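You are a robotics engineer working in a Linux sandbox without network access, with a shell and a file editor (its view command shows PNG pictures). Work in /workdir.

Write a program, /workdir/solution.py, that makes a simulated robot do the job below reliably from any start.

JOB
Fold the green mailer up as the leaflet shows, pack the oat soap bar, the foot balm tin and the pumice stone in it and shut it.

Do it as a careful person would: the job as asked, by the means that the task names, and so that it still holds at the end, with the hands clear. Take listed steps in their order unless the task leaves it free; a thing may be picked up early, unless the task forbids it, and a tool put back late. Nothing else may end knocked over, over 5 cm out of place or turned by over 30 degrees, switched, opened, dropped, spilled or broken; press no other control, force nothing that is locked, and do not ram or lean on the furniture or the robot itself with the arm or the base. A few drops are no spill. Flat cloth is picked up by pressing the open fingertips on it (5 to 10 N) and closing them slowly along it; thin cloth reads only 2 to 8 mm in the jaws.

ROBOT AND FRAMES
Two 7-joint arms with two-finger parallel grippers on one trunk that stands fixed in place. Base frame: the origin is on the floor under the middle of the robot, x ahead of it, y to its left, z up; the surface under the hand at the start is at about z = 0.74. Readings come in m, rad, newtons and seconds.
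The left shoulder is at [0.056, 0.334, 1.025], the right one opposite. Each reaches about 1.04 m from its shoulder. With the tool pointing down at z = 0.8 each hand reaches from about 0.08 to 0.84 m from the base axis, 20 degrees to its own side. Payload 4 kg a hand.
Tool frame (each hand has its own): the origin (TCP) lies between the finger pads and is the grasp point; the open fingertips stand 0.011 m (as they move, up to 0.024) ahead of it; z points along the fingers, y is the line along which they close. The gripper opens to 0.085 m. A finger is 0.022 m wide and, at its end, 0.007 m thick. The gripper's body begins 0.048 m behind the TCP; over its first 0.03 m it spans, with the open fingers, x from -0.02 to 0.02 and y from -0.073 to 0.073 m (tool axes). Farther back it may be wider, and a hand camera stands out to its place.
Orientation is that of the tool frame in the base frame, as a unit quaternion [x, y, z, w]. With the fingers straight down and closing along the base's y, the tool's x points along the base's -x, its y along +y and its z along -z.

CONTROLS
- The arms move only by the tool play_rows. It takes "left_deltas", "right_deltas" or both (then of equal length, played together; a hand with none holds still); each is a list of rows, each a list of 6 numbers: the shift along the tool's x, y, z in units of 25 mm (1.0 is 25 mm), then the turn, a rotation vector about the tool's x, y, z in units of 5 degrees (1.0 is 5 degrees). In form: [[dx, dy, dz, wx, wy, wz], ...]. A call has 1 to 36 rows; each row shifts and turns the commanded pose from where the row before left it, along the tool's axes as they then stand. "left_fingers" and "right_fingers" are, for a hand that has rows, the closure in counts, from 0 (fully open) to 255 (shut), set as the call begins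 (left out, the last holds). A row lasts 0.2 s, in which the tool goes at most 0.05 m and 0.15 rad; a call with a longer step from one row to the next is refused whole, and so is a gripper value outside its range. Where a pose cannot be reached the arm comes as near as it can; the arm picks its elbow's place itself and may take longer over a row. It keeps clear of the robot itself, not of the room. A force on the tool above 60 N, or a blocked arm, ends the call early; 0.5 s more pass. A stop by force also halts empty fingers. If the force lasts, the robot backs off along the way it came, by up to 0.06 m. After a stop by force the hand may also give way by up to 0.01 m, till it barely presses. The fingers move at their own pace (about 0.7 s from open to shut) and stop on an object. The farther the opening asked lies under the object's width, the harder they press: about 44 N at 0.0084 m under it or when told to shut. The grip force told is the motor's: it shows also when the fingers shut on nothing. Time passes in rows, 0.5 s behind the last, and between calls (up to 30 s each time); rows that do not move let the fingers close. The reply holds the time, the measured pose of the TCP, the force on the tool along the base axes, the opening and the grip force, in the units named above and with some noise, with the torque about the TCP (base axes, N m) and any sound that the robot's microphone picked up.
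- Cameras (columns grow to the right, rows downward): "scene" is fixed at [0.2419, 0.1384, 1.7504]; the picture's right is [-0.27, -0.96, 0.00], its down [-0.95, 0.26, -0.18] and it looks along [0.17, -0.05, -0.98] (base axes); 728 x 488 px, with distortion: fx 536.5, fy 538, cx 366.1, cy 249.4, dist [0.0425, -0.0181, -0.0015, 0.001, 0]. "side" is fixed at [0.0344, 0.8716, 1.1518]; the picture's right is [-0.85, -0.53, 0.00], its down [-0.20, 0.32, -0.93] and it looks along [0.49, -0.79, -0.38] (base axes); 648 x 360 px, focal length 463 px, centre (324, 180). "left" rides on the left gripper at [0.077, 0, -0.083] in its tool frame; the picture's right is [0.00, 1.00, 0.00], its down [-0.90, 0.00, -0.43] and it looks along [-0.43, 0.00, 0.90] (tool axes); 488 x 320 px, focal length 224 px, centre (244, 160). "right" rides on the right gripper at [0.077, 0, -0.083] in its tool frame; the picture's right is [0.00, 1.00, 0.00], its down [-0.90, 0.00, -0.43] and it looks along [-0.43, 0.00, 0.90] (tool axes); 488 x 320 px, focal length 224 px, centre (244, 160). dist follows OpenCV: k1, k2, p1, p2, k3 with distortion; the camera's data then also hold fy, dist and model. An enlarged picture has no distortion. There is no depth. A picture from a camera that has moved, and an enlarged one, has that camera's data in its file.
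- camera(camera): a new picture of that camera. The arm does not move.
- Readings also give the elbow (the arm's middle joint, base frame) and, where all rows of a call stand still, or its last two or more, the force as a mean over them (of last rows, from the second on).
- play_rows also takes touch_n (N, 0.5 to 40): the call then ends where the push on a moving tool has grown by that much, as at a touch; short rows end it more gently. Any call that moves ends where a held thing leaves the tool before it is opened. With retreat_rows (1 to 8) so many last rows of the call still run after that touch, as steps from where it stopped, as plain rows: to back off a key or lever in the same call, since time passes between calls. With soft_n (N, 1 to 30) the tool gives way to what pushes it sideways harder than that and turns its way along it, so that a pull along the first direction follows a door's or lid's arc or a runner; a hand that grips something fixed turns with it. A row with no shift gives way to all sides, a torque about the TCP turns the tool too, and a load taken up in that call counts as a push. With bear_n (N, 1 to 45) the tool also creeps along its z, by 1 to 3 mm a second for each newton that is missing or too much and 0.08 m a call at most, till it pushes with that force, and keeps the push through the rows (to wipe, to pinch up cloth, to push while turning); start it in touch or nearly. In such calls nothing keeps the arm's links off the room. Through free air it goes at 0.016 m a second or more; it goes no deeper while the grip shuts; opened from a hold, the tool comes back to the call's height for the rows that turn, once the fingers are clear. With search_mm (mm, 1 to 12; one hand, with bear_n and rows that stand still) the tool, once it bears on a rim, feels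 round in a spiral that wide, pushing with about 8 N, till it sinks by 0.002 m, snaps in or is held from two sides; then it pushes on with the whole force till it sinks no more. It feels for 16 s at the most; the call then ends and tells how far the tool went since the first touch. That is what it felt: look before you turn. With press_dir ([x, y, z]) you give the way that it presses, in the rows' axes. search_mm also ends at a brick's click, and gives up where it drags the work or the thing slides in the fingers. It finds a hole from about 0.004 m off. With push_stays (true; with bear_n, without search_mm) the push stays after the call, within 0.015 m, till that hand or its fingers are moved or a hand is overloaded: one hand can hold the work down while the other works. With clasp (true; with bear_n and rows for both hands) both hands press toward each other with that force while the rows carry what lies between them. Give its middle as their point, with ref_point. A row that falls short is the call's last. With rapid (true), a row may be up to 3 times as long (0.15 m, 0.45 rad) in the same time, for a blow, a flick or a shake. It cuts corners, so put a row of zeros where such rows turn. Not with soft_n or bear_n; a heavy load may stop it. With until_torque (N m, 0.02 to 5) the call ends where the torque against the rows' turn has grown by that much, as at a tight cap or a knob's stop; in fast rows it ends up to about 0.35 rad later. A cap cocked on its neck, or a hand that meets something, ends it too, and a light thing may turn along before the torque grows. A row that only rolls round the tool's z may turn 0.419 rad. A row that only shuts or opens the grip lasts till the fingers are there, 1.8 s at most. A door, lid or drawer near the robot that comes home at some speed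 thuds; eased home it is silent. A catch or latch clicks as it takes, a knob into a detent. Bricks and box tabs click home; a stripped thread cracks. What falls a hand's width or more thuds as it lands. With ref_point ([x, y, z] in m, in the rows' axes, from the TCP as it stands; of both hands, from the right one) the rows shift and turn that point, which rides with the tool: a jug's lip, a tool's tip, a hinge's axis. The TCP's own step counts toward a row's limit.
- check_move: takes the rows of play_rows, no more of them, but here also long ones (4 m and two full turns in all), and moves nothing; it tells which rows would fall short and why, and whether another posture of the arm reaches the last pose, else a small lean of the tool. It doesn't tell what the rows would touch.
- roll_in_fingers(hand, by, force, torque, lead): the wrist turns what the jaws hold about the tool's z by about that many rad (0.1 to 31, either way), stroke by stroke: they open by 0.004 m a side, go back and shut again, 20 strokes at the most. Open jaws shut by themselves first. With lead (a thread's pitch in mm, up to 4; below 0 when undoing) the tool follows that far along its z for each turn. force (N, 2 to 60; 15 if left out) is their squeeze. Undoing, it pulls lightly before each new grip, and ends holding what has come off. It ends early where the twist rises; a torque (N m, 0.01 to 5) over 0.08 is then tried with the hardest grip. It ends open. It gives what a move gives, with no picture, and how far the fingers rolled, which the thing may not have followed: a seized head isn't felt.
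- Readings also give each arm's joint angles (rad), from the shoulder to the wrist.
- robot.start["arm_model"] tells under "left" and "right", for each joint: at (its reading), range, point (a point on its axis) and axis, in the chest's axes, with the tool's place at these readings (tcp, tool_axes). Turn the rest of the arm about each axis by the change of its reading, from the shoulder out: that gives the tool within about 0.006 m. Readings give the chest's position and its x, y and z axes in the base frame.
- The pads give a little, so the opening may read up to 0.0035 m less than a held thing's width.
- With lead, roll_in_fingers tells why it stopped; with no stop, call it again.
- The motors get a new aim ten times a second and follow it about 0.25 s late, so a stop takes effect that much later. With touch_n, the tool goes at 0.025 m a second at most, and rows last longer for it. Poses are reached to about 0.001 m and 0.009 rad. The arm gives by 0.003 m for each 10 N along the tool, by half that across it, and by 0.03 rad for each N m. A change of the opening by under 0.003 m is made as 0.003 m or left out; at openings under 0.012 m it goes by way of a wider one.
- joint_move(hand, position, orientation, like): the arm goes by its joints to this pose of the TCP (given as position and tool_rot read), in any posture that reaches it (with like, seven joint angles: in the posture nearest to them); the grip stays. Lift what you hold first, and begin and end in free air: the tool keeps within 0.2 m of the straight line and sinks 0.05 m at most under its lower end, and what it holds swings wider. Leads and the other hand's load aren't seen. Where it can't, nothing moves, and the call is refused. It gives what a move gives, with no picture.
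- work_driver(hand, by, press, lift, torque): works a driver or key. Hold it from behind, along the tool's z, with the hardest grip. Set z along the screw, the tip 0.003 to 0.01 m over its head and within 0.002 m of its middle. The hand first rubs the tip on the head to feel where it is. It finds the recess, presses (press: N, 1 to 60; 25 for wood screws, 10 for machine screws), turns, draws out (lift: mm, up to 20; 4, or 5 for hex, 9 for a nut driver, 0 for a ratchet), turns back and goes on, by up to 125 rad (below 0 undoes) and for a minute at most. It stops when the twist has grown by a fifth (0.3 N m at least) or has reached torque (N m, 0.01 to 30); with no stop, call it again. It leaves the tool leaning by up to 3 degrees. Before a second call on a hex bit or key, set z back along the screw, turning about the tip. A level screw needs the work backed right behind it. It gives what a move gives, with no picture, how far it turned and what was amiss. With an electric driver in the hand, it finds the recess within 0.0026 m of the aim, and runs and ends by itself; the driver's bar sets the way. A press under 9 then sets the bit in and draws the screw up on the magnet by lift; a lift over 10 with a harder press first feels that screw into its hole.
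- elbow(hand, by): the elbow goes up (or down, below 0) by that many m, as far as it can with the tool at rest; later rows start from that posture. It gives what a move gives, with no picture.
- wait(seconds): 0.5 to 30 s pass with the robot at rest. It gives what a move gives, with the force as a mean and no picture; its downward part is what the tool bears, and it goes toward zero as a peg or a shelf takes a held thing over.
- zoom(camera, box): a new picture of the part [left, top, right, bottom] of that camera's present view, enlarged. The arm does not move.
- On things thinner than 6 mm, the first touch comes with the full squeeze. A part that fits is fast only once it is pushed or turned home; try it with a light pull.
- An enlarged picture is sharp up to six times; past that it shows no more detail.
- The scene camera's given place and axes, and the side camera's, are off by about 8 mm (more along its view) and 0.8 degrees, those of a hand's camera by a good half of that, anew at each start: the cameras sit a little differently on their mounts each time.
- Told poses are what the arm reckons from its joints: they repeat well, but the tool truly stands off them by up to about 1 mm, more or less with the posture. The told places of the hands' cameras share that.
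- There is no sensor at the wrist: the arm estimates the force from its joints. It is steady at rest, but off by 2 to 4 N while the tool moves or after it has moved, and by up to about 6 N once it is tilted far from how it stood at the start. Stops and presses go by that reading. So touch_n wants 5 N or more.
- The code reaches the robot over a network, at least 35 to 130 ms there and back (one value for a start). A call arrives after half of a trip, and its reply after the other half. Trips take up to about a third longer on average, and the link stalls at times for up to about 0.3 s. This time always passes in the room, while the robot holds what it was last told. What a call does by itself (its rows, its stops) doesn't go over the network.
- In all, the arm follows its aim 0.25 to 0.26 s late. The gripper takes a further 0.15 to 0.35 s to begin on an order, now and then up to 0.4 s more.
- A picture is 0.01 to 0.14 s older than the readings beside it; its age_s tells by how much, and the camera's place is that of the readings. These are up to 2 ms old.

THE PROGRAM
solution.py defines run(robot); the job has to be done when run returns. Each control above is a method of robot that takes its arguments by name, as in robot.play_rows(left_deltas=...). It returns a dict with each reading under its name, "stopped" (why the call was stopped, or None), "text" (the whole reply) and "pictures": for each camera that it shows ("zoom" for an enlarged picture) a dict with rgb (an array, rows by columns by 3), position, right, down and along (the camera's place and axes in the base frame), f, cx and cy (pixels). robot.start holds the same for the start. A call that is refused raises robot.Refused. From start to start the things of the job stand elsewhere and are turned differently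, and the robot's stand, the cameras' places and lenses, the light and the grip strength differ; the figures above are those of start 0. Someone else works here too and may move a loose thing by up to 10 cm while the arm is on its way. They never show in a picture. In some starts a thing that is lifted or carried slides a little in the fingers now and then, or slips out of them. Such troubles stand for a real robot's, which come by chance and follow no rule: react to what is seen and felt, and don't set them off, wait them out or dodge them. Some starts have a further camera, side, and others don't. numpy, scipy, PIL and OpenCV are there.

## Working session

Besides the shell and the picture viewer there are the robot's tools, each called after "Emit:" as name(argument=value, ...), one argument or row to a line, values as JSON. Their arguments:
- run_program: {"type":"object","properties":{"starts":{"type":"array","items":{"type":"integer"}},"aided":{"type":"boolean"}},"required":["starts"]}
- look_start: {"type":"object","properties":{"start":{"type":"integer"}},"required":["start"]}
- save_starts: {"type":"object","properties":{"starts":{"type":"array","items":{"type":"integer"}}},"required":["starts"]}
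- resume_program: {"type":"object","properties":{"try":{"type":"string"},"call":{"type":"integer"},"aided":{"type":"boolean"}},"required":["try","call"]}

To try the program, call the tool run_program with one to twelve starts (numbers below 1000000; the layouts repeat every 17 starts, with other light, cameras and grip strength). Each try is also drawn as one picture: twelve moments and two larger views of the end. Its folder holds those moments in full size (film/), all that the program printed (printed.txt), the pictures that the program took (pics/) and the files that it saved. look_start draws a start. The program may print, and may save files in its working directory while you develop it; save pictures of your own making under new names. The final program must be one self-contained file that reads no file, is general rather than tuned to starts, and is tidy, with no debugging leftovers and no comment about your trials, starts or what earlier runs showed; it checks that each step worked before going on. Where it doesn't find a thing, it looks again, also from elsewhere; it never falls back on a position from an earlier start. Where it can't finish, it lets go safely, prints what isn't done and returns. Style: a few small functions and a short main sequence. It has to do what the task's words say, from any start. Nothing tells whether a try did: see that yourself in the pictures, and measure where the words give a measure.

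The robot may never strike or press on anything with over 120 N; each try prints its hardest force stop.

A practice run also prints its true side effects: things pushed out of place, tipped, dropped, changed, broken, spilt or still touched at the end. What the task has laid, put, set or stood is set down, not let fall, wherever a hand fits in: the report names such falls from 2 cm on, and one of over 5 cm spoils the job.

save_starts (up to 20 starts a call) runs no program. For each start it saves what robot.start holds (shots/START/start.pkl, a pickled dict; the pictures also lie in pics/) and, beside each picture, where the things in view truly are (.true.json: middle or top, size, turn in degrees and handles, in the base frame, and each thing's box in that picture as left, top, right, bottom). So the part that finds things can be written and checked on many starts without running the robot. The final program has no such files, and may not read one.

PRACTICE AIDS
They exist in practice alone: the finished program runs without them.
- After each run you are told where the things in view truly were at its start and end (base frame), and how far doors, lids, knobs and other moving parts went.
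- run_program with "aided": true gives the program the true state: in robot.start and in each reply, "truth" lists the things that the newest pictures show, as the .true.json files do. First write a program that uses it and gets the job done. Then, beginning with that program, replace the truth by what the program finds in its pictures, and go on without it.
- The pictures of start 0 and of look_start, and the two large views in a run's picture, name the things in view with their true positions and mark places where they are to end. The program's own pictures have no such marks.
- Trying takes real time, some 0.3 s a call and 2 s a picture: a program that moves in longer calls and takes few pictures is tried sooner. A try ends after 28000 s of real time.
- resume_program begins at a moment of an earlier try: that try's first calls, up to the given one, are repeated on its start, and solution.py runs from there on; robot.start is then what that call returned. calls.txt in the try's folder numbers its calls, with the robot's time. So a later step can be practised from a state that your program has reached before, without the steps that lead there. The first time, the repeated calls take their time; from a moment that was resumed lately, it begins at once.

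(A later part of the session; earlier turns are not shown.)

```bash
    rig.move({side: [grips[side]] for side in HAND}, step=4)
    rig.state.update(y=max(210, rig.state['y'] - 110), yaw=-90)
    rig.move({side: [grips[side]] for side in HAND}, step=12, turn=2)
    rig.move({}, {LEFT: 22, RIGHT: 22}, still=2)
    rig.move({side: [rig.shifted(side, 0, -20, 75)] for side in HAND})
    rig.look()
    for side in RIGHT, LEFT:
        top = lambda z: pose((84 * side, 0, z), aim(90, 15))
        rig.go(side, [top(80), top(66)], 0)
        rig.go(side, [top(52)], step=3, still=1)
        rig.go(side, [top(100)])
        rig.settle({('top', side): 88, ('inner', side): 92})
E
cat > src/e_pack.py <<'E'


# ---------------------------------------------------------------- packing

def at_lid(side, x, height, depth, point, tilt=20, yaw=0, angle=0):
    """A hand that comes from its side: a point of it at x, so high up the lid and so deep in front of it."""
    lid = rot('x', angle)
    R = lid @ rot('z', side * yaw) @ aim(90 - 90 * side, 0, side * (90 - tilt))
    return pose((0, 54.1, 59.4) + lid @ (side * x, -depth, height), R, point)


def hold_lid(rig):
    """The left hand holds the box by its upright lid."""
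    rig.arrive({LEFT: [pose((-170, -20, 110), aim(120, 15, -20)), at_lid(LEFT, 150, 65, 0, TIP)]}, {LEFT: 36})
    rig.go(LEFT, [at_lid(LEFT, 64, 65, 0, TIP)])
    rig.go(LEFT, gap=0, still=4)
    if rig.gap(LEFT) < 1.2:
        raise Failed('the lid is not in the fingers')


def floor_under(rig, place):
    """How high over the table a thing lies there: on the tray, in the box or on the table itself."""
    x, y, _ = rig.local(np.r_[place[:2], TABLE], DOWN)[0]
    return 3 if abs(x) < 85 and abs(y) < 55 else 4 * (rig.table.to_tray[tuple(cells(place))] == 0)


def locate(rig, name, last):
    """Looks for a thing where it was last seen, then from other places and farther afield."""
    box = np.array([rig.state['x'], rig.state['y']])
    for around, z, spin in ((last, 930, -90), (last, 980, -20), ((last + box) / 2, 1000, -90), (box - (40, 0), 1000, 0), (last, 1050, -130)):
        x, y = around[:2] + rot('z', spin)[:2, 0] * 25
        rig.go(RIGHT, [rig.shifted(RIGHT, 0, 0, 20), above(rig, x, y, z, spin)], 85)
        views = rig.views([RIGHT])
        found = find_thing(name, views, rig.state, around, 240, 4)
        if found is not None:
            return found
    raise Failed(f'the {name} is not found')


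def pick(rig, name, depth, lean, last):
    """Grips a thing so deep below its top, across its width; returns the place it is taken from."""
    width, height = THINGS[name][:2]

    def grip(place, up):
        spin = (place[2] + 160) % 180 - 160 if lean else -90
        R = rot('z', spin - 90) @ aim(90, lean)
        z = TABLE + floor_under(rig, place) + height - depth + up
        return rig.local(*pose((*place[:2], z), R, (0, 0, reach(width))))

    place = locate(rig, name, last)
    for _ in range(6):
        p, R = grip(place, 85)
        rig.go(RIGHT, [(p - 40 * R[:, 0], R)], 85)
        seen = find_thing(name, rig.views([RIGHT]), rig.state, place, 150, floor_under(rig, place))
        if seen is None or np.linalg.norm(seen[:2] - place[:2]) > 15:
            place = locate(rig, name, place[:2]) if seen is None else seen
            continue
        place = seen
        rig.go(RIGHT, [grip(place, 40)], width + 18, still=1)
        rig.go(RIGHT, [grip(place, 0)], step=15)
        rig.go(RIGHT, gap=width - 5, still=4)
        if holds(rig, name):
            rig.go(RIGHT, [grip(place, 35)], step=20)
            if holds(rig, name):
                return place
        rig.go(RIGHT, gap=width + 18, still=2)
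        rig.go(RIGHT, [grip(place, 60)])
    raise Failed(f'the {name} cannot be picked up')


def holds(rig, name):
    return abs(rig.gap(RIGHT) - THINGS[name][0] + 0.5) < 3 and rig.reply['right_gripper_force'] > 6


def put_in(rig, name, x, y, depth, lean):
    """Carries a thing to that place on the box's floor and sets it down; False if it is lost on the way."""
    width, height = THINGS[name][:2]
    R = aim(90, lean) if lean else aim(0)

    def at(dx, dy, up):
        return pose((x + dx, y + dy, 3 + height - depth + up), R, (0, 0, reach(width)))

    for way, step in (([at(190 - x, -15, 40), at(150 - x, -10, 80), at(0, -5 * bool(lean), 80)], 44),
                      ([at(0, 0, up) for up in (50, 30, 15, 6, 0 if lean else 2)], 44)):
        rig.go(RIGHT, way, step=step)
        if not holds(rig, name):
            return False
    rig.go(RIGHT, gap=width + 4, still=3)
    rig.go(RIGHT, [rig.shifted(RIGHT, 0, -4, 30 if lean else 80)], step=15)
    return True


def push_aside(rig, side, width, lean):
    """The shut fingers push a bar from the middle of the floor towards a side wall."""
    def behind(x, z):
        return pose((side * (x - width - 12.5), 3, z), aim(90, lean))

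    rig.go(RIGHT, [behind(19 + width / 2, 34)], 0, still=2)
    rig.go(RIGHT, [behind(19 + width / 2, 9), behind(71 + side, 9)], step=12, still=2)
    rig.go(RIGHT, [behind(62, 9), behind(62, 90)], step=20)


def in_box(rig, name, views):
    """The box-frame x and y of a thing that lies in the box, or None."""
    found = find_thing(name, views, rig.state, (rig.state['x'], rig.state['y']), 90, 3)
    if found is not None:
        x, y, _ = rig.local(np.r_[found[:2], TABLE], DOWN)[0]
        if abs(x) < 65 and abs(y) < 35:
            return x, y


def pack(rig):
    """The two bars go to the side walls, leaving room for the lid's wings; the tin goes between them."""
    inner_edges = []
    for name, side in ('pumice stone', LEFT), ('oat soap bar', RIGHT), ('foot balm tin', 0):
        width, last = THINGS[name][0], rig.table.tray
        x, y, depth, lean = (22 * side, 3, 17, 14) if side else (np.mean(inner_edges), -14, 10, 0)
        for _ in range(4):
            last = pick(rig, name, depth, lean, last)[:2]
            if put_in(rig, name, x, y, depth, lean):
                break
        else:
            raise Failed(f'the {name} keeps slipping out')
        if side:
            push_aside(rig, side, width, lean)
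        found = in_box(rig, name, rig.look())
        if found is None:
            raise Failed(f'the {name} is not seen in the box')
        inner_edges.append(found[0] - side * width / 2)


# ---------------------------------------------------------------- shutting the lid

WEDGE = {RIGHT: (65, 16), LEFT: (57, 14)}
SLANT = aim(90, 18, 30)


def at_wing(side, x, depth, gap, height=84, angle=0):
    """The front finger's pad at x and so deep in front of the lid, the other finger behind the lid."""
    return at_lid(side, x, height, depth, (11, -side * gap / 2, reach(gap)), 12, 6, angle)


def wedge(side, angle=0):
    """The jaws hold the lid and its folded wing between them."""
    x, gap = WEDGE[side]
    return at_wing(side, x, gap - 1.8, gap, angle=angle)


def fold_wing(rig, side, leave):
    rig.go(side, leave + [at_wing(side, 150, -24, 36), at_wing(side, 112, -18, 36, 78)], 36)
    round_the_crease = [at_wing(side, 78.7 + 33 * cos(a), 33 * sin(a) - 8, 36, 78) for a in (0, 20, 40, 60, 80)]
    rig.go(side, round_the_crease + [at_wing(side, 76, 26, 36, 80), at_wing(side, WEDGE[side][0], 21, 36)], step=9)
    rig.go(side, [wedge(side)], WEDGE[side][1], still=3)


def corner_on(R, normal):
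    """The point of the shut fingertips that meets a face with this outward normal."""
    x, y, _ = np.clip(-4 * R.T @ normal, -1, 1)
    return TIP + (11 * x, 7 * y, 0)


def on_tuck(lid, angle, radius, off=0, R=SLANT, x=-40):
    """The shut fingertips on the tuck flap's outside, so far from its crease, for those angles of lid and flap."""
    along, normal = rot('x', lid + angle)[:, 2], rot('x', lid + angle)[:, 1]
    crease = np.array([x, 54.1, 59.4]) + 104.8 * rot('x', lid)[:, 2]
    return pose(crease + radius * along + (1.5 + off) * normal, R, corner_on(R, normal))


def on_lid(angle, off=0):
    lid = rot('x', angle)
    return pose((-10, 54.1, 59.4) + lid @ (0, 1.5 + off, 92), SLANT, corner_on(SLANT, (0, 0, 1)))


def bend_tuck(rig):
    R = aim(0, 10, 15)
    flap = lambda angle, off=0: on_tuck(0, angle, 38, off, R, 0)
    rig.go(RIGHT, [rig.shifted(RIGHT, 0, -10, 90), pose((0, 30, 250), R), pose((0, 80, 245), R), flap(0, 20)], 0)
    rig.go(RIGHT, [flap(angle) for angle in range(0, 121, 15)], step=12)
    rig.go(RIGHT, [flap(90), flap(65), flap(58, 10), pose((60, 0, 240), R)], step=20)
    rig.go(RIGHT, [pose((170, 30, 200), aim(0, 0, 50))])
    rig.look({'tuck': 58})
    if rig.state['tuck'] < 35:
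        raise Failed('the tuck flap is not bent')


def fold_wings(rig):
    """Each wing is folded while the other hand holds the lid; both hands end wedging their wing to the lid."""
    flap = rot('x', rig.state['tuck'] - 6)

    def at_tuck(x):
        return pose((x, 54.1, 164.2) + flap @ (0, 0, 18 + x / 5), flap @ aim(0, 0, 78))

    fold_wing(rig, RIGHT, [])
    rig.go(RIGHT, [at_wing(RIGHT, 72, 20, 26)], 26, still=1)
    rig.go(RIGHT, [at_wing(RIGHT, 120, 20, 26)], step=15)
    rig.go(RIGHT, [at_tuck(120)], 32)
    rig.look({('wing', RIGHT): 65})
    if rig.state['wing', RIGHT] < 40:
        raise Failed('the right wing is not folded')
    rig.go(RIGHT, [at_tuck(42)], step=25)
    rig.go(RIGHT, gap=0, still=4)
    if rig.gap(RIGHT) < 1.2:
        raise Failed('the tuck flap is not in the fingers')
    rig.go(LEFT, gap=36, still=2)
    rig.go(LEFT, [at_lid(LEFT, 150, 65, 0, TIP)])
    rig.look()
    fold_wing(rig, LEFT, [])
    rig.go(RIGHT, gap=26, still=2)
    rig.go(RIGHT, [at_tuck(120), at_wing(RIGHT, 120, 19, 26)])
    rig.state['wing', LEFT] = 140
    rig.look({('wing', LEFT): 140})
    rig.go(RIGHT, [at_wing(RIGHT, 95, 19, 26)])
    rig.go(RIGHT, [at_wing(RIGHT, 68, 19, 26)], step=8)
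    rig.go(RIGHT, [wedge(RIGHT)], 16, still=3)


def shut_lid(rig):
    """The lid is lowered until the wings are inside the walls, the flap is tucked in, and the lid is pressed home."""
    rig.move({side: [wedge(side, angle) for angle in range(5, 51, 5)] for side in HAND})
    rig.go(RIGHT, [at_wing(RIGHT, 68, 17, 24, angle=50)], 24, still=1)
    rig.go(RIGHT, [at_wing(RIGHT, x, 17, 24, angle=50) for x in (84, 100, 140)], step=14)
    rig.go(RIGHT, [pose((135, -55, 170), SLANT), pose((40, -50, 195), SLANT)], 0)
    rig.state.update({'lid': 47, ('wing', RIGHT): 88})
    rig.look({'lid': 47, ('wing', RIGHT): 88})
    rig.go(RIGHT, [on_tuck(50, 45, 38, 25)])
    rig.go(RIGHT, [on_tuck(50, *k) for k in ((55, 38), (70, 37), (85, 35), (100, 32), (114, 28))], step=10)
    angles = 54, 58, 62, 65, 68
    rig.move({LEFT: [wedge(LEFT, a) for a in angles], RIGHT: [on_tuck(a, 114, 26) for a in angles]})
    rig.go(RIGHT, [on_tuck(68, 105, 26, 12), on_tuck(68, 105, -20, 12), on_lid(68, 15), on_lid(68)], step=15)
    rig.go(LEFT, [at_wing(LEFT, 60, 13, 24, angle=68)], 24, still=1)
    rig.go(LEFT, [at_wing(LEFT, x, 13, 24, angle=68) for x in (84, 100, 140)], step=14)
    rig.go(RIGHT, [on_lid(angle) for angle in (72, 76, 80, 84, 88, 91)], step=8)
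    rig.go(RIGHT, [on_lid(90, 20)], step=10)
    rig.move({LEFT: [rig.shifted(LEFT, -40, 0, 60)], RIGHT: [pose((30, -60, 150), aim(90, 10, 10))]}, {RIGHT: 85})
    rig.settle({('wing', LEFT): 89, ('wing', RIGHT): 89})
    rig.state.update(lid=90, tuck=90)
    rig.look({'lid': 90, 'tuck': 90})
    if rig.state['lid'] < 85 or rig.state['tuck'] < 84:
        raise Failed('the lid is not shut with its flap inside')


STEPS = (survey, square_up, raise_back, raise_front, fold_right_ears, fold_left_ears, stand_walls, roll_left_wall,
         roll_right_wall, finish_box, hold_lid, pack, bend_tuck, fold_wings, shut_lid)


def run(robot):
    rig = Rig(robot)
    for done, step in enumerate(STEPS):
        try:
            step(rig)
        except (Failed, robot.Refused) as problem:
            print(f'Stopped: {problem}. Not done:', ', '.join(s.__name__.replace('_', ' ') for s in STEPS[done:]))
            try:
                rig.let_go()
            except (Failed, robot.Refused) as problem:
                print(f'The hands are not clear: {problem}')
            return
    print('The mailer is folded, packed and shut.')
E
cat > dev/layer.py <<'E'


# ================= dev layer (not part of the final program)
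import pickle, base64, zlib, sys, time, traceback
np.set_printoptions(precision=1, suppress=True, linewidth=200)
NAMES = {'front wall': 'front', 'back wall': 'back', 'lid': 'lid', 'tuck flap': 'tuck'}
for _s, _h in HAND.items():
    NAMES.update({f'{_h} {a}': (b, _s) for a, b in (('front ear', 'front ear'), ('back ear', 'back ear'), ('outer wall', 'outer'), ('wall top', 'top'), ('inner wall', 'inner'), ('lid wing', 'wing'))})
def short(k): return k if isinstance(k, str) else 'LR'[k[1] > 0] + {'front ear': 'fe', 'back ear': 'be', 'outer': 'o', 'top': 't', 'inner': 'i', 'wing': 'w'}[k[0]]
class Spy:
    def __init__(s, robot):
        s.robot, s.start, s.Refused = robot, robot.start, robot.Refused
        s.n, s.out, s.looks, s.marks, s.pics, s.T, s.fresh, s.calls = FIRST, [], [], {}, [], {}, {}, []
        s.rig = None; s.note(robot.start)
    def note(s, r):
        s.fresh = {t['name'].replace('green mailer ', ''): t for t in r.get('truth') or []}; s.T.update(s.fresh)
    def angles(s): return ' '.join(f"{short(NAMES[n])}={t['now']:.0f}" for n, t in sorted(s.fresh.items()) if n in NAMES and abs(t['now']) > .9)
    def box(s):
        t = s.fresh.get('green mailer')
        return f"box {t['centre'][0]*1000:.0f},{t['centre'][1]*1000:.0f},{t['yaw']:.0f}" + (f" TILT{t['tilt']}" if t['tilt'] > 1 else '') if t else ''
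    def __getattr__(s, name):
        def call(**k):
            s.n += 1; r = getattr(s.robot, name)(**k); s.note(r)
            f = sys._getframe(1)
            while f.f_code.co_name in ('play', 'move', 'go', 'arrive', 'posture', '<listcomp>', 'views', 'look', '_look'): f = f.f_back
            where = f'{f.f_code.co_name}:{f.f_lineno}'
            if name == 'camera':
                p = r['pictures'][k['camera']]
                s.pics.append((s.n, k['camera'], {**p, 'rgb': cv2.imencode('.png', p['rgb'])[1].tobytes()}, {q: v for q, v in s.rig.reply.items() if q.startswith(('left_', 'right_'))}, dict(s.T), where, dict(s.rig.state)))
            else:
                o = f"[{s.n}] {r['t']:.0f}s {where}"
                for side, h in HAND.items():
                    if h + '_deltas' in k or k.get('hand') == h:
                        p, R = s.rig.local(*measured(r, side)); g = r[h + '_finger_gap'] * 1000
                        o += f" |{h[0]} {(p + R[:, 2] * reach(min(g, 85))).round().astype(int).tolist()} F{(box_frame(s.rig.state)[1].T @ r[h + '_force']).round().astype(int).tolist()} g{g:.0f}/{r[h + '_gripper_force']:.0f}"
                s.out.append(o.replace(', ', ',') + ' | ' + s.box() + ' ' + s.angles())
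                s.calls.append((s.n, name, k, {q: v for q, v in r.items() if q.startswith(('left_', 'right_'))}, r.get('truth')))
                for l in r['text'].split('\n'):
                    if not l.startswith(('t:', 'left_', 'right_', 'chest', 'left joints allow', 'right joints allow', 'stops so far')): s.out.append('    > ' + l[:220])
            return r
        return call
_look, _fit, _find = Rig.look, fit, find_thing
SHARE = [0]
def fit(*a, **k):
    st, q = _fit(*a, **k); st['share'] = q; return st, q
def look(self, expected=None, sides=HAND):
    spy = self.robot; before = dict(self.state), set(self.springy); t0 = time.process_time()
    try: return _look(self, expected, sides)
    finally:
        t = spy.T.get('green mailer'); st = self.state
        spy.looks.append((spy.n, before, expected, list(sides), dict(st)))
        e = ''
        if t:
            d = rot('z', -st['yaw'])[:2, :2] @ (np.array([st['x'], st['y']]) - np.array(t['centre'][:2]) * 1000)
            e = f"err {d[0]:.1f},{d[1]:.1f},{st['yaw'] - t['yaw']:.1f} "
        truth = {NAMES[n]: v['now'] for n, v in spy.T.items() if n in NAMES}
        spy.out.append(f"   LOOK[{spy.n}] {e}q{st['share']:.2f} {time.process_time() - t0:.1f}s " + ' '.join(sorted(f"{short(k)}={st[k]:.0f}/{truth.get(k, -1):.0f}" for k in self.springy)))
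Rig.look = look
def find_thing(name, views, state, around, radius, floor):
    f = _find(name, views, state, around, radius, floor); t = SPY.T.get(name)
    SPY.out.append(f"   FIND[{SPY.n}] {name} {f} " + (f"true {np.array(t['centre']) * 1000} {t['yaw']} tilt{t['tilt']}" if t else '')); return f
def run(robot):
    global SPY
    spy = SPY = Spy(robot); rig = spy.rig = Rig(spy); names = [s.__name__ for s in STEPS]
    if RESUME:
        m = pickle.loads(zlib.decompress(base64.b64decode(RESUME)))
        rig.goal, rig.state, rig.springy = m['goal'], defaultdict(float, m['state']), m['springy']
        if m['table']: rig.table = Table.__new__(Table); rig.table.__dict__.update(m['table'])
    result = 'DONE'
    try:
        for step in STEPS[names.index(BEGIN):names.index(END) + 1]:
            spy.marks[step.__name__] = dict(n=spy.n, goal=dict(rig.goal), state=dict(rig.state), springy=set(rig.springy), table=rig.table and dict(rig.table.__dict__))
            spy.out.append('== ' + step.__name__); step(rig)
        spy.marks['end'] = dict(n=spy.n, goal=dict(rig.goal), state=dict(rig.state), springy=set(rig.springy), table=rig.table and dict(rig.table.__dict__))
    except (Failed, robot.Refused) as problem: result = f'FAILED in {step.__name__} at call {spy.n}: {problem}'
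    except Exception: result = 'CRASH ' + traceback.format_exc()[-700:]
    print(result); spy.out.append(result)
    if 'dry' not in robot.start:
        open('log.txt', 'w').write('\n'.join(spy.out) + '\n')
        pickle.dump(dict(looks=spy.looks, marks=spy.marks, pics=spy.pics, calls=spy.calls), open('dump.pkl', 'wb'))
E
cat > dev/mk.py <<'E'
"""mk.py final | mk.py dev [END] | mk.py resume RUNDIR BEGIN [END]"""
import sys,glob,pickle,base64,zlib
src=''.join(open(f).read() for f in sorted(glob.glob('/workdir/src/*.py'))); a=sys.argv[1:]
if a[0]!='final':
    first,res,begin,end=0,None,'survey','shut_lid'
    if a[0]=='dev' and len(a)>1: end=a[1]
    if a[0]=='resume':
        d=glob.glob(f'/workdir/runs/{a[1]}*')[0]; M=pickle.load(open(d+'/dump.pkl','rb'))['marks']; begin=a[2]; m=M.get(begin) or M['end']; first=m['n']
        res=base64.b64encode(zlib.compress(pickle.dumps(m))).decode(); end=a[3] if len(a)>3 else end
        L=open(d+'/calls.txt').read().strip().split('\n'); print(d,'rig call',first,'| calls.txt has',len(L),'lines;',L[0],'|',L[min(first,len(L))-1])
    src+=open('/workdir/dev/layer.py').read()+f'\nFIRST,RESUME,BEGIN,END={first},{res!r},{begin!r},{end!r}\n'
open('/workdir/solution.py','w').write(src)
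E
head -5 runs/030_start1/calls.txt; wc -l runs/030_start1/calls.txt src/*.py
```

```text
1 1.6 s joint_move
2 5.4 s joint_move
3 6.2 s play_rows
4 6.3 s camera
5 6.5 s camera
   11 runs/030_start1/calls.txt
  118 src/a_model.py
  289 src/b_see.py
  151 src/c_rig.py
  282 src/d_fold.py
  258 src/e_pack.py
 1109 total
```

```bash
cd /workdir && ls -la . src dev && cat src/a_model.py src/b_see.py
```

```text
.:
total 44
drwxr-xr-x  8 agent agent 4096 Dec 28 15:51 .
drwxr-xr-x 22 root  root  4096 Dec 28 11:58 ..
drwxr-xr-x  2 agent agent 4096 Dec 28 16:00 dev
drwxr-xr-x  2 agent agent 4096 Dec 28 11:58 pics
drwxr-xr-x 40 agent agent 4096 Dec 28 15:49 runs
drwxr-xr-x 19 agent agent 4096 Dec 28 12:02 shots
-rw-r--r--  1 agent agent 8554 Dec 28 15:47 solution.py
drwxr-xr-x  2 agent agent 4096 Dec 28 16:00 src
drwxr-xr-x  3 agent agent 4096 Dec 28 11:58 start0

dev:
total 18664
drwxr-xr-x 2 agent agent    4096 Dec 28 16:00 .
drwxr-xr-x 8 agent agent    4096 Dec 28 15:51 ..
-rw-r--r-- 1 agent agent  842395 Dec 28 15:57 a.png
-rw-r--r-- 1 agent agent    1670 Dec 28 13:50 arm.py
-rw-r--r-- 1 agent agent 2337590 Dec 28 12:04 b.png
-rw-r--r-- 1 agent agent    6598 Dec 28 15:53 cal.pkl
-rw-r--r-- 1 agent agent     791 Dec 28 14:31 cmp.py
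-rw-r--r-- 1 agent agent    3823 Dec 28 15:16 dry.py
-rw-r--r-- 1 agent agent     716 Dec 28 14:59 e.py
-rw-r--r-- 1 agent agent    1081 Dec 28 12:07 e1.py
-rw-r--r-- 1 agent agent     797 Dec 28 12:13 e2.py
-rw-r--r-- 1 agent agent     846 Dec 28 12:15 e3.py
-rw-r--r-- 1 agent agent    1019 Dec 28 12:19 e4.py
-rw-r--r-- 1 agent agent    1004 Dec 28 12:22 e5.py
-rw-r--r-- 1 agent agent    1346 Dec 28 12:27 e6.py
-rw-r--r-- 1 agent agent     757 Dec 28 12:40 e7.py
-rw-r--r-- 1 agent agent    1071 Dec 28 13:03 e8.py
-rw-r--r-- 1 agent agent     695 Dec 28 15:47 e9.py
-rw-r--r-- 1 agent agent     802 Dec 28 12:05 geo.py
-rw-r--r-- 1 agent agent     402 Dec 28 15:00 jp.py
-rwxr-xr-x 1 agent agent     279 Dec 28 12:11 last.sh
-rw-r--r-- 1 agent agent    5580 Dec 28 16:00 layer.py
-rw-r--r-- 1 agent agent     818 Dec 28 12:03 lib0.py
-rw-r--r-- 1 agent agent    5254 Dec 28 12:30 lib1.py
-rw-r--r-- 1 agent agent    7859 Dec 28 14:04 lib2.py
-rw-r--r-- 1 agent agent  165860 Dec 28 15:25 log.pkl
-rw-r--r-- 1 agent agent 3153290 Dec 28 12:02 m1.png
-rw-r--r-- 1 agent agent 2834598 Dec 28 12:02 m2.png
-rw-r--r-- 1 agent agent 2769265 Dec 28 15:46 maps.png
-rw-r--r-- 1 agent agent    1219 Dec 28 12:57 maps.py
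-rw-r--r-- 1 agent agent     890 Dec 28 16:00 mk.py
-rw-r--r-- 1 agent agent    5753 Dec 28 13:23 model.py
-rw-r--r-- 1 agent agent     596 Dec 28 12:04 mont.py
-rw-r--r-- 1 agent agent    1509 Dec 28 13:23 opt.py
-rw-r--r-- 1 agent agent   81958 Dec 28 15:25 q.pkl
-rw-r--r-- 1 agent agent 1434308 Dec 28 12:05 rect.png
-rw-r--r-- 1 agent agent     806 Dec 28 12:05 rect.py
-rw-r--r-- 1 agent agent    2197 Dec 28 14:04 s1.py
-rw-r--r-- 1 agent agent    3252 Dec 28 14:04 s2.py
-rw-r--r-- 1 agent agent    2714 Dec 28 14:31 s3.py
-rw-r--r-- 1 agent agent    6603 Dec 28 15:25 s4.py
-rw-r--r-- 1 agent agent   24016 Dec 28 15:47 sol029.py
-rw-r--r-- 1 agent agent    2500 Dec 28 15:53 t1.py
-rw-r--r-- 1 agent agent    1107 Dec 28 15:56 t2.py
-rw-r--r-- 1 agent agent     811 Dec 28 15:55 t3.py
-rw-r--r-- 1 agent agent 5272953 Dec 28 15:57 tables.pkl

src:
total 68
drwxr-xr-x 2 agent agent  4096 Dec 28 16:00 .
drwxr-xr-x 8 agent agent  4096 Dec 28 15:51 ..
-rw-r--r-- 1 agent agent  5026 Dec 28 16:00 a_model.py
-rw-r--r-- 1 agent agent 14688 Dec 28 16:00 b_see.py
-rw-r--r-- 1 agent agent  7810 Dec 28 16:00 c_rig.py
-rw-r--r-- 1 agent agent 15096 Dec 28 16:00 d_fold.py
-rw-r--r-- 1 agent agent 11474 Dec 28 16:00 e_pack.py
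"""Fold a roll-end mailer, pack three things in it and shut it.

Lengths are in mm and angles in degrees. The box frame lies on the table under the middle of the
mailer's floor: x runs to the right wall, y towards the lid, z up. Sides are -1 (left) and +1 (right).
"""
import re
from collections import defaultdict

import cv2
import numpy as np
from scipy.spatial.transform import Rotation

LEFT, RIGHT = -1, 1
HAND = {LEFT: 'left', RIGHT: 'right'}
TABLE = 740.0
DOWN = np.diag([-1.0, 1.0, -1.0])
TIP = np.array([0, 0, 24.2])


class Failed(Exception):
    """A step did not work; the message tells what is left undone."""


# ---------------------------------------------------------------- geometry

def sin(a):
    return np.sin(np.radians(a))


def cos(a):
    return np.cos(np.radians(a))


def rot(axis, angle):
    c, s = cos(angle), sin(angle)
    return np.array({'x': [[1, 0, 0], [0, c, -s], [0, s, c]],
                     'y': [[c, 0, s], [0, 1, 0], [-s, 0, c]],
                     'z': [[c, -s, 0], [s, c, 0], [0, 0, 1]]}[axis])


def aim(spin, front=0, right=0):
    """Fingers down and spun about the vertical, the wrist then leaning to the front and to the right."""
    return rot('x', front) @ rot('y', right) @ rot('z', spin) @ DOWN


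def reach(gap):
    """How far the fingertips stand ahead of the TCP at this opening."""
    return np.sqrt(57.5 ** 2 - (gap / 2 - 5.5) ** 2) - 33


def mirrored(half):
    return half + [(-x, y) for x, y in half[::-1]]


def panels():
    """Each panel of the blank: (parent, axis of its crease, the crease's offset, outline when flat)."""
    notch = [(11 * sin(a), -112 + 11 * cos(a)) for a in (15, 45, 70, 90)]
    corner = [(50.3 + 22 * cos(a), 246.5 + 22 * sin(a)) for a in (0, 22, 45, 68, 90)]
    table = {'floor': (None, 'x', 0, mirrored([(88.3, -54.1), (88.3, 54.1)])),
             'front': ('floor', 'x', -54.1, mirrored(notch + [(85, -112), (85, -54.1)])),
             'back': ('floor', 'x', 54.1, mirrored([(85, 54.1), (85, 112)])),
             'lid': ('back', 'x', 112, mirrored([(77.2, 112), (77.2, 216.8)])),
             'tuck': ('lid', 'x', 216.8, mirrored([(72.3, 216.8)] + corner))}
    ear = [(85, 57), (131, 57), (134.5, 61), (134.5, 94), (110, 108.5), (85, 110)]
    wing = [(77.2, 114), (86, 116), (97, 122), (110, 136), (125.5, 158), (125.5, 192.5), (77.2, 210)]
    inner = [(153, 51), (208.8, 48.3), (208.8, 38), (210.3, 37), (210.3, 20), (208.8, 19)]
    for s in HAND:
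        for name, parent, outline in (
                ('front ear', 'front', [(x, -y) for x, y in ear]), ('back ear', 'back', ear), ('wing', 'lid', wing),
                ('outer', 'floor', [(88.3, -55.3), (146.2, -55.3), (146.2, 55.3), (88.3, 55.3)]),
                ('top', ('outer', s), [(146.2, -51.3), (153, -51.3), (153, 51.3), (146.2, 51.3)]),
                ('inner', ('top', s), inner + [(x, -y) for x, y in inner[::-1]])):
            table[name, s] = (parent, 'y', s * outline[0][0], [(s * x, y) for x, y in outline])
    return table


def rim_samples(spacing=7):
    """Places along every edge of the panels: the edge's two corners and the share of the way between them."""
    samples, first = [], 0
    for *_, outline in PANELS.values():
        for i in range(len(outline)):
            j = (i + 1) % len(outline)
            count = int(round(np.linalg.norm(np.subtract(outline[i], outline[j])) / spacing))
            samples += [(first + i, first + j, [(k + 0.5) / count]) for k in range(count)]
        first += len(outline)
    return map(np.array, zip(*samples))


PANELS = panels()
RIM_FROM, RIM_TO, RIM_SHARE = rim_samples()


def box_frame(state):
    return np.array([state['x'], state['y'], TABLE]), rot('z', state['yaw'])


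def slabs(state):
    """The mid-plane outline and the normal of each panel in the base frame, for a state that holds the
    mailer's x, y and yaw and the angle of each crease."""
    frames, found = {None: box_frame(state)}, []
    for name, (parent, axis, offset, outline) in PANELS.items():
        origin, R = frames[parent]
        pivot = np.array([0, offset, 1.5] if axis == 'x' else [offset, 0, 1.5])
        fold = rot(axis, state[name] * np.sign(offset) * (1 if axis == 'x' else -1))
        origin, R = frames[name] = origin + R @ (pivot - fold @ pivot), R @ fold
        found.append((np.array(outline) @ R[:, :2].T + origin + 1.5 * R[:, 2], R[:, 2]))
    return found


def gripper_hulls(gap):
    """Corner points of convex pieces that enclose a gripper, in its tool frame."""
    def block(x0, x1, y0, y1, z0, z1):
        return [(x, y, z) for x in (x0, x1) for y in (y0, y1) for z in (z0, z1)]
    y, z = gap / 2, reach(gap)
    joint = block(-18, 18, y, y + 32, z - 54, z - 37)
    finger = [block(-11, 11, y, y + 13, z - 40, z), joint + block(-18, 18, 6, 66, -88, -68)]
    body = [block(-62, 40, -42, 42, -135, -85) + block(-20, 20, -35, 35, -70, -63), block(-45, 45, -45, 45, -330, -135)]
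    return [np.array(h) * (1, s, 1) for h in finger for s in (-1, 1)] + [np.array(h) for h in body]


# ---------------------------------------------------------------- seeing the mailer

class View:
    """One picture of a hand camera, white-balanced, with the share of green card in each pixel and with
    the grippers masked out. The state's entries (side, 0..5) correct the camera's given place and axes."""

    def __init__(self, side, picture, reply, state):
        self.side, self.f, self.centre = side, picture['f'], np.array([picture['cx'], picture['cy']]) - 0.5
        self.place = 1000 * np.array(picture['position'])
        self.axes = np.array([picture['right'], picture['down'], picture['along']]).T
        self.rgb = np.asarray(picture['rgb'], np.float32)
        self.size = np.array(self.rgb.shape[1::-1])
        self.free = self.unhidden(reply, state)
        if ('white', side) not in state:
            state['white', side] = self.table_colour(state)
        self.rgb /= state['white', side]
        self.green = self.card_share()

    def camera(self, state):
        error = np.array([state[self.side, i] for i in range(6)])
        return self.place + self.axes @ error[:3], self.axes @ Rotation.from_rotvec(np.radians(error[3:])).as_matrix()

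    def pixels(self, seen):
        return self.centre + self.f * seen[..., :2] / np.maximum(seen[..., 2:], 1e-3)

    def paint(self, shapes, scale=1.0, convex=False):
        """A mask of polygons given in the camera's frame."""
        mask = np.zeros((self.size[::-1] * scale).astype(int), np.uint8)
        for shape in shapes:
            ahead = in_front(shape, convex)
            if len(ahead) > 2:
                corners = np.int32(np.round(16 * ((self.pixels(ahead) + 0.5) * scale - 0.5)))
                cv2.fillPoly(mask, [cv2.convexHull(corners) if convex else corners], 255, shift=4)
        return mask

    def unhidden(self, reply, state):
        place, axes = self.camera(state)
        hulls = []
        for side, hand in HAND.items():
            p, R = measured(reply, side)
            pieces = gripper_hulls(1000 * reply[hand + '_finger_gap'])
            hulls += [(h @ R.T + p - place) @ axes for h in (pieces[:4] if side == self.side else pieces)]
        margin = 9 if state[self.side, 0] else 31
        return cv2.dilate(self.paint(hulls, convex=True), np.ones((margin, margin), np.uint8)) == 0

    def table_colour(self, state):
        """The tint of the bare table: the commonest among the bright pixels that are not green."""
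        colours = self.rgb[self.free] + 1
        colours = colours[(colours[:, 1] < 1.2 * colours[:, 0]) & (colours.max(1) < 253)]
        colours = colours[colours[:, 1] > np.percentile(colours[:, 1], 50)]
        return np.median(colours / colours[:, 1:2], axis=0)

    def card_share(self):
        r, g, b = cv2.split(cv2.GaussianBlur(self.rgb, (0, 0), 0.6))
        excess = g - (r + b) / 2
        pure = np.minimum(excess / (g + 6) / 0.22, (g - r) / (g + 6) / 0.22)
        near = np.ones((5, 5), np.uint8)
        edge = excess / np.maximum(cv2.dilate(excess, near), 1) * (cv2.dilate(pure, near) > 1)
        inside = cv2.erode(np.clip(2 * pure - 1, 0, 1), np.ones((3, 3), np.uint8))
        return np.maximum(np.clip(2 * edge - 0.5, 0, 1), inside)

    def faces(self, state, parts):
        """Each panel's near face in the camera's frame."""
        place, axes = self.camera(state)
        return [(p + 1.5 * n * np.sign((place - p[0]) @ n) - place) @ axes for p, n in parts]

    def rim(self, state, parts):
        """Points along all panels' edges in the camera's frame, and a step along the edge at each."""
        corners = np.vstack(self.faces(state, parts))
        along = corners[RIM_TO] - corners[RIM_FROM]
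        return corners[RIM_FROM] + RIM_SHARE * along, along / np.linalg.norm(along, axis=1, keepdims=True)

    def edges(self, state, parts, width):
        """Which rim points lie on the silhouette, their outward normals, how far out the green ends there
        (up to width pixels) and how far that can be trusted."""
        points, along = self.rim(state, parts)
        at = self.pixels(points)
        normal = (self.pixels(points + along) - at) @ [[0, 1], [-1, 0]]
        stretch = np.linalg.norm(normal, axis=1) + 1e-9
        normal /= stretch[:, None]
        across = np.float32(at[:, None] + np.arange(0.5 - width, width)[:, None] * normal[:, None])
        sample = lambda image: cv2.remap(np.float32(image), across, None, cv2.INTER_LINEAR)
        model = sample(self.paint(self.faces(state, parts)) / 255)
        step = model[:, :width].mean(1) - model[:, width:].mean(1)
        near = model[:, width - 3] - model[:, width + 2]
        used = (abs(step) > 0.9 - 1 / width) & (abs(near) > 0.9) & (sample(self.free).min(1) > 0.99) & (points[:, 2] > 25)
        offset = sample(self.green).sum(1) - width
        doubt = np.hypot(width / 4, 0.8 * self.f / points[:, 2].clip(1))
        return used, (normal * np.sign(step)[:, None])[used], offset[used], doubt[used]

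    def from_above(self, image, state, x, y, z=0.0):
        """The image's values at these base-frame places, z over the table; 0 outside the picture."""
        place, axes = self.camera(state)
        uv = self.pixels((np.dstack([x, y, np.full(x.shape, TABLE + z)]) - place) @ axes)
        return cv2.remap(np.float32(image), np.float32(uv), None, cv2.INTER_LINEAR)


def measured(reply, side):
    hand = HAND[side]
    return 1000 * np.array(reply[hand + '_position']), Rotation.from_quat(reply[hand + '_tool_rot']).as_matrix()


def in_front(points, convex, near=8.0):
    """The part of a polygon, or of a convex body, that lies in front of the camera."""
    if points[:, 2].min() > near:
        return points
    kept = []
    for i, a in enumerate(points):
        if a[2] > near:
            kept.append(a)
        for b in points[:i] if convex else [points[(i + 1) % len(points)]]:
            if (a[2] > near) != (b[2] > near):
                kept.append(a + (b - a) * (near - a[2]) / (b[2] - a[2]))
    return np.array(kept)


def fit(views, state, spread, widths=(24, 24, 12, 12, 6, 6, 3, 3)):
    """Fits the entries of the state that spread names, each held near its old value by its spread.
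    Returns the new state and the share of the silhouette that runs along an edge of the green."""
    keys, sigma = list(spread), np.array(list(spread.values()), float)
    start, state = np.array([state[k] for k in keys]), state.copy()
    for width in widths:
        parts = slabs(state)
        edges = [view.edges(state, parts, width) for view in views]
        offset, doubt = (np.concatenate([e[i] for e in edges]) for i in (2, 3))

        def outward(changed):
            moved = defaultdict(float, {**state, **changed})
            parts = slabs(moved)
            return np.concatenate([np.sum(v.pixels(v.rim(moved, parts)[0][used]) * normal, 1)
                                   for v, (used, normal, _, _) in zip(views, edges)])

        here, now = outward({}), np.array([state[k] for k in keys])
        slopes = np.array([(outward({k: state[k] + 0.01}) - here) / 0.01 for k in keys])
        move = np.zeros(len(keys))
        for _ in range(4):
            weight = 1 / (doubt ** 2 + 2 * (offset - move @ slopes) ** 2)
            move = np.linalg.solve(slopes * weight @ slopes.T + np.diag(sigma ** -2),
                                   slopes * weight @ offset + (start - now) / sigma ** 2)
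        state.update(zip(keys, now + move))
    return state, np.sum(abs(offset) < 0.8 * width) / max(len(offset), 15)


def clash(views, state):
    """How many pixels differ between the model's silhouette and the green that is seen."""
    parts = slabs(state)
    return sum(np.sum((abs(v.paint(v.faces(state, parts), 0.25) / 255 - v.green[2::4, 2::4]) > 0.5) & v.free[2::4, 2::4])
               for v in views)


def likely_places(views, state, count=4):
    """The shifted and turned states near this one that suit the pictures best."""
    shifts = range(-125, 126, 25)
    states = [defaultdict(float, {**state, 'x': state['x'] + x, 'y': state['y'] + y, 'yaw': state['yaw'] + turn})
              for x in shifts for y in shifts for turn in (-30, -15, 0, 15, 30)]
    return [state] + sorted(states, key=lambda s: clash(views, s))[:count]


# ---------------------------------------------------------------- seeing the table and the things

GRID = 4.0
GRID_X, GRID_Y = np.meshgrid(np.arange(100, 1000, GRID), np.arange(-500, 800, GRID), indexing='ij')


def table_map(views, state, image_of, x=GRID_X, y=GRID_Y, z=0.0):
    """The mean over the views of an image of theirs, laid onto a level grid; nan where none shows it."""
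    total = sum(v.from_above(image_of(v) * v.free, state, x, y, z) for v in views)
    weight = sum(v.from_above(v.free, state, x, y, z) for v in views)
    return np.where(weight > 0.5, total / np.maximum(weight, 0.5), np.nan)


def best_match(votes, x, y, stencil_of, yaws):
    """The score, x, y and yaw at which a turned stencil gathers the most votes."""
    found = []
    for yaw in yaws:
        score = cv2.filter2D(np.float32(np.nan_to_num(votes)), -1, np.float32(stencil_of(yaw)), borderType=cv2.BORDER_CONSTANT)
        at = np.unravel_index(score.argmax(), score.shape)
        found.append((score[at], x[at], y[at], yaw))
    return max(found)


def slab_stencil(length, width, corner, inner, outer, pitch, yaw):
    """Gives the mean within a rounded rectangle, to a depth of inner, less the mean of a band round it."""
    half = int((np.hypot(length, width) / 2 + outer) / pitch)
    x, y = pitch * np.mgrid[-half:half + 1, -half:half + 1]
    u = abs(x * cos(yaw) + y * sin(yaw)) - length / 2 + corner
    v = abs(y * cos(yaw) - x * sin(yaw)) - width / 2 + corner
    distance = np.hypot(u.clip(0), v.clip(0)) + np.maximum(u, v).clip(None, 0) - corner
    within = lambda d: np.clip((d - distance) / pitch + 0.5, 0, 1)
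    inside, outside = within(0) - within(-inner), within(outer) - within(0)
    return inside / inside.sum() - outside / outside.sum()


def find_blank(views, state):
    """The flat blank's x, y and yaw, by a search of the whole table."""
    def stencil(yaw, half=75):
        mask = np.zeros((2 * half + 1,) * 2, np.float32)
        for points, _ in slabs(defaultdict(float, yaw=yaw)):
            cv2.fillPoly(mask, [np.int32(np.round(points[:, 1::-1] / GRID + half))], 1)
        return mask
    votes = table_map(views, state, lambda v: v.green) - 0.5
    return dict(zip(('x', 'y', 'yaw'), best_match(votes, GRID_X, GRID_Y, stencil, range(-270, 90, 5))[1:]))


def cells(points):
    """The row and column of the table's grid for base-frame points."""
    index = np.round((np.asarray(points)[..., :2] - (GRID_X[0, 0], GRID_Y[0, 0])) / GRID)
    return np.int32(np.clip(index, 0, np.array(GRID_X.shape) - 1))


def distance_to(polygons):
    mask = np.ones(GRID_X.shape, np.uint8)
    for polygon in polygons:
        cv2.fillPoly(mask, [cells(polygon)[:, ::-1].copy()], 0)
    return cv2.distanceTransform(mask, cv2.DIST_L2, 5) * GRID


def tints(view):
    """The logarithms of red over green and of green over blue."""
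    r, g, b = cv2.split(np.log(cv2.GaussianBlur(view.rgb, (0, 0), 0.8) + 8))
    return r - g, g - b


class Table:
    """The table's near edge, the tray, and how much room there is round the tray and the leaflet."""

    def __init__(self, views, state):
        warm = table_map(views, state, lambda v: sum(tints(v)))
        light = table_map(views, state, lambda v: np.log(v.rgb[..., 1] + 10))
        bare = distance_to([points for points, _ in slabs(state)]) > 8
        near = bare & (abs(GRID_Y - state['y']) < 450)
        rise = lambda image, most: np.nan_to_num(np.roll(image, -2, 0) - np.roll(image, 2, 0)).clip(-most, most)
        onto_table = (rise(light, 0.5) - 2 * rise(warm, 0.25)) * near * (GRID_X < state['x'])
        self.edge = GRID_X[onto_table.sum(1).argmax(), 0]
        rim = lambda yaw: slab_stencil(250, 150, 12, 10, 12, GRID, yaw)
        cream = warm.clip(0, 0.15) * bare * (GRID_X > self.edge + 4)
        score, x, y, yaw = best_match(cream, GRID_X, GRID_Y, rim, range(0, 180, 3))
        if score < 0.03:
            raise Failed('the tray is not found')
        self.tray = np.array([x, y])
        self.to_tray = distance_to([cv2.boxPoints(((x, y), (250, 150), yaw))])
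        drawn = (table_map(views, state, lambda v: v.green) > 0.2) & near & (GRID_X > state['x'] + 100)
        drawn = cv2.morphologyEx(np.uint8(drawn), cv2.MORPH_OPEN, np.ones((3, 3), np.uint8)) > 0
        leaflet = [cv2.convexHull(np.float32(np.c_[GRID_X[drawn], GRID_Y[drawn]]))[:, 0]] if drawn.any() else []
        self.clearance = np.minimum(self.to_tray, distance_to(leaflet) - 40)

    def room(self, outline, x, y, yaw):
        """The least distance from the tray and the leaflet of box-frame points, for arrays of x and y."""
        places = np.stack([x, y], -1)[..., None, :] + outline @ rot('z', yaw)[:2, :2].T
        index = cells(places)
        return self.clearance[index[..., 0], index[..., 1]].min(-1)


def purple(view):
    return np.clip(-tints(view)[1] / 0.2, 0, 1)


def brown(view):
    red, yellow = tints(view)
    return np.clip((red + yellow - 0.2) / 0.25, 0, 1) * (red > 0.08) * (yellow > 0.08)


def stony(view):
    red, yellow = tints(view)
    pink = np.clip((1.5 * red - yellow) / 0.06, -0.3, 1.3) * (red > 0)
    return pink * (1 - np.clip(3 * purple(view), 0, 1)) * np.clip((0.4 - red - yellow) / 0.1, 0, 1)


# name: (width, height, its telling colour, that patch's length, width and corner radius, its depths below the top)
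THINGS = {'pumice stone': (40, 22, stony, (73, 39, 8), (3, 18)),
          'oat soap bar': (44, 23, brown, (69, 18, 1), (0,)),
          'foot balm tin': (48, 21, purple, (48, 48, 24), (0, 5))}


def find_thing(name, views, state, around, radius, floor):
    """The x, y and yaw of a thing that lies so high over the table near that place, or None."""
    _, height, colour, patch, depths = THINGS[name]
    yaws = range(0, 180, 6) if patch[0] > patch[1] else [0]
    for pitch in 3.0, 1.0:
        steps = np.arange(-radius, radius + 1, pitch)
        x, y = np.meshgrid(around[0] + steps, around[1] + steps, indexing='ij')
        votes = np.min([table_map(views, state, colour, x, y, floor + height - d) for d in depths], axis=0)
        if colour is not stony:
            votes = cv2.morphologyEx(np.float32(np.nan_to_num(votes)), cv2.MORPH_CLOSE, np.ones((int(9 / pitch),) * 2))
        score, *around, yaw = best_match(votes, x, y, lambda a: slab_stencil(*patch, 30, 9, pitch, a), yaws)
        radius, yaws = 60, yaw + np.arange(-6, 7) if len(yaws) > 1 else yaws
    return np.array([*around, yaw]) if score > 0.3 else None
```

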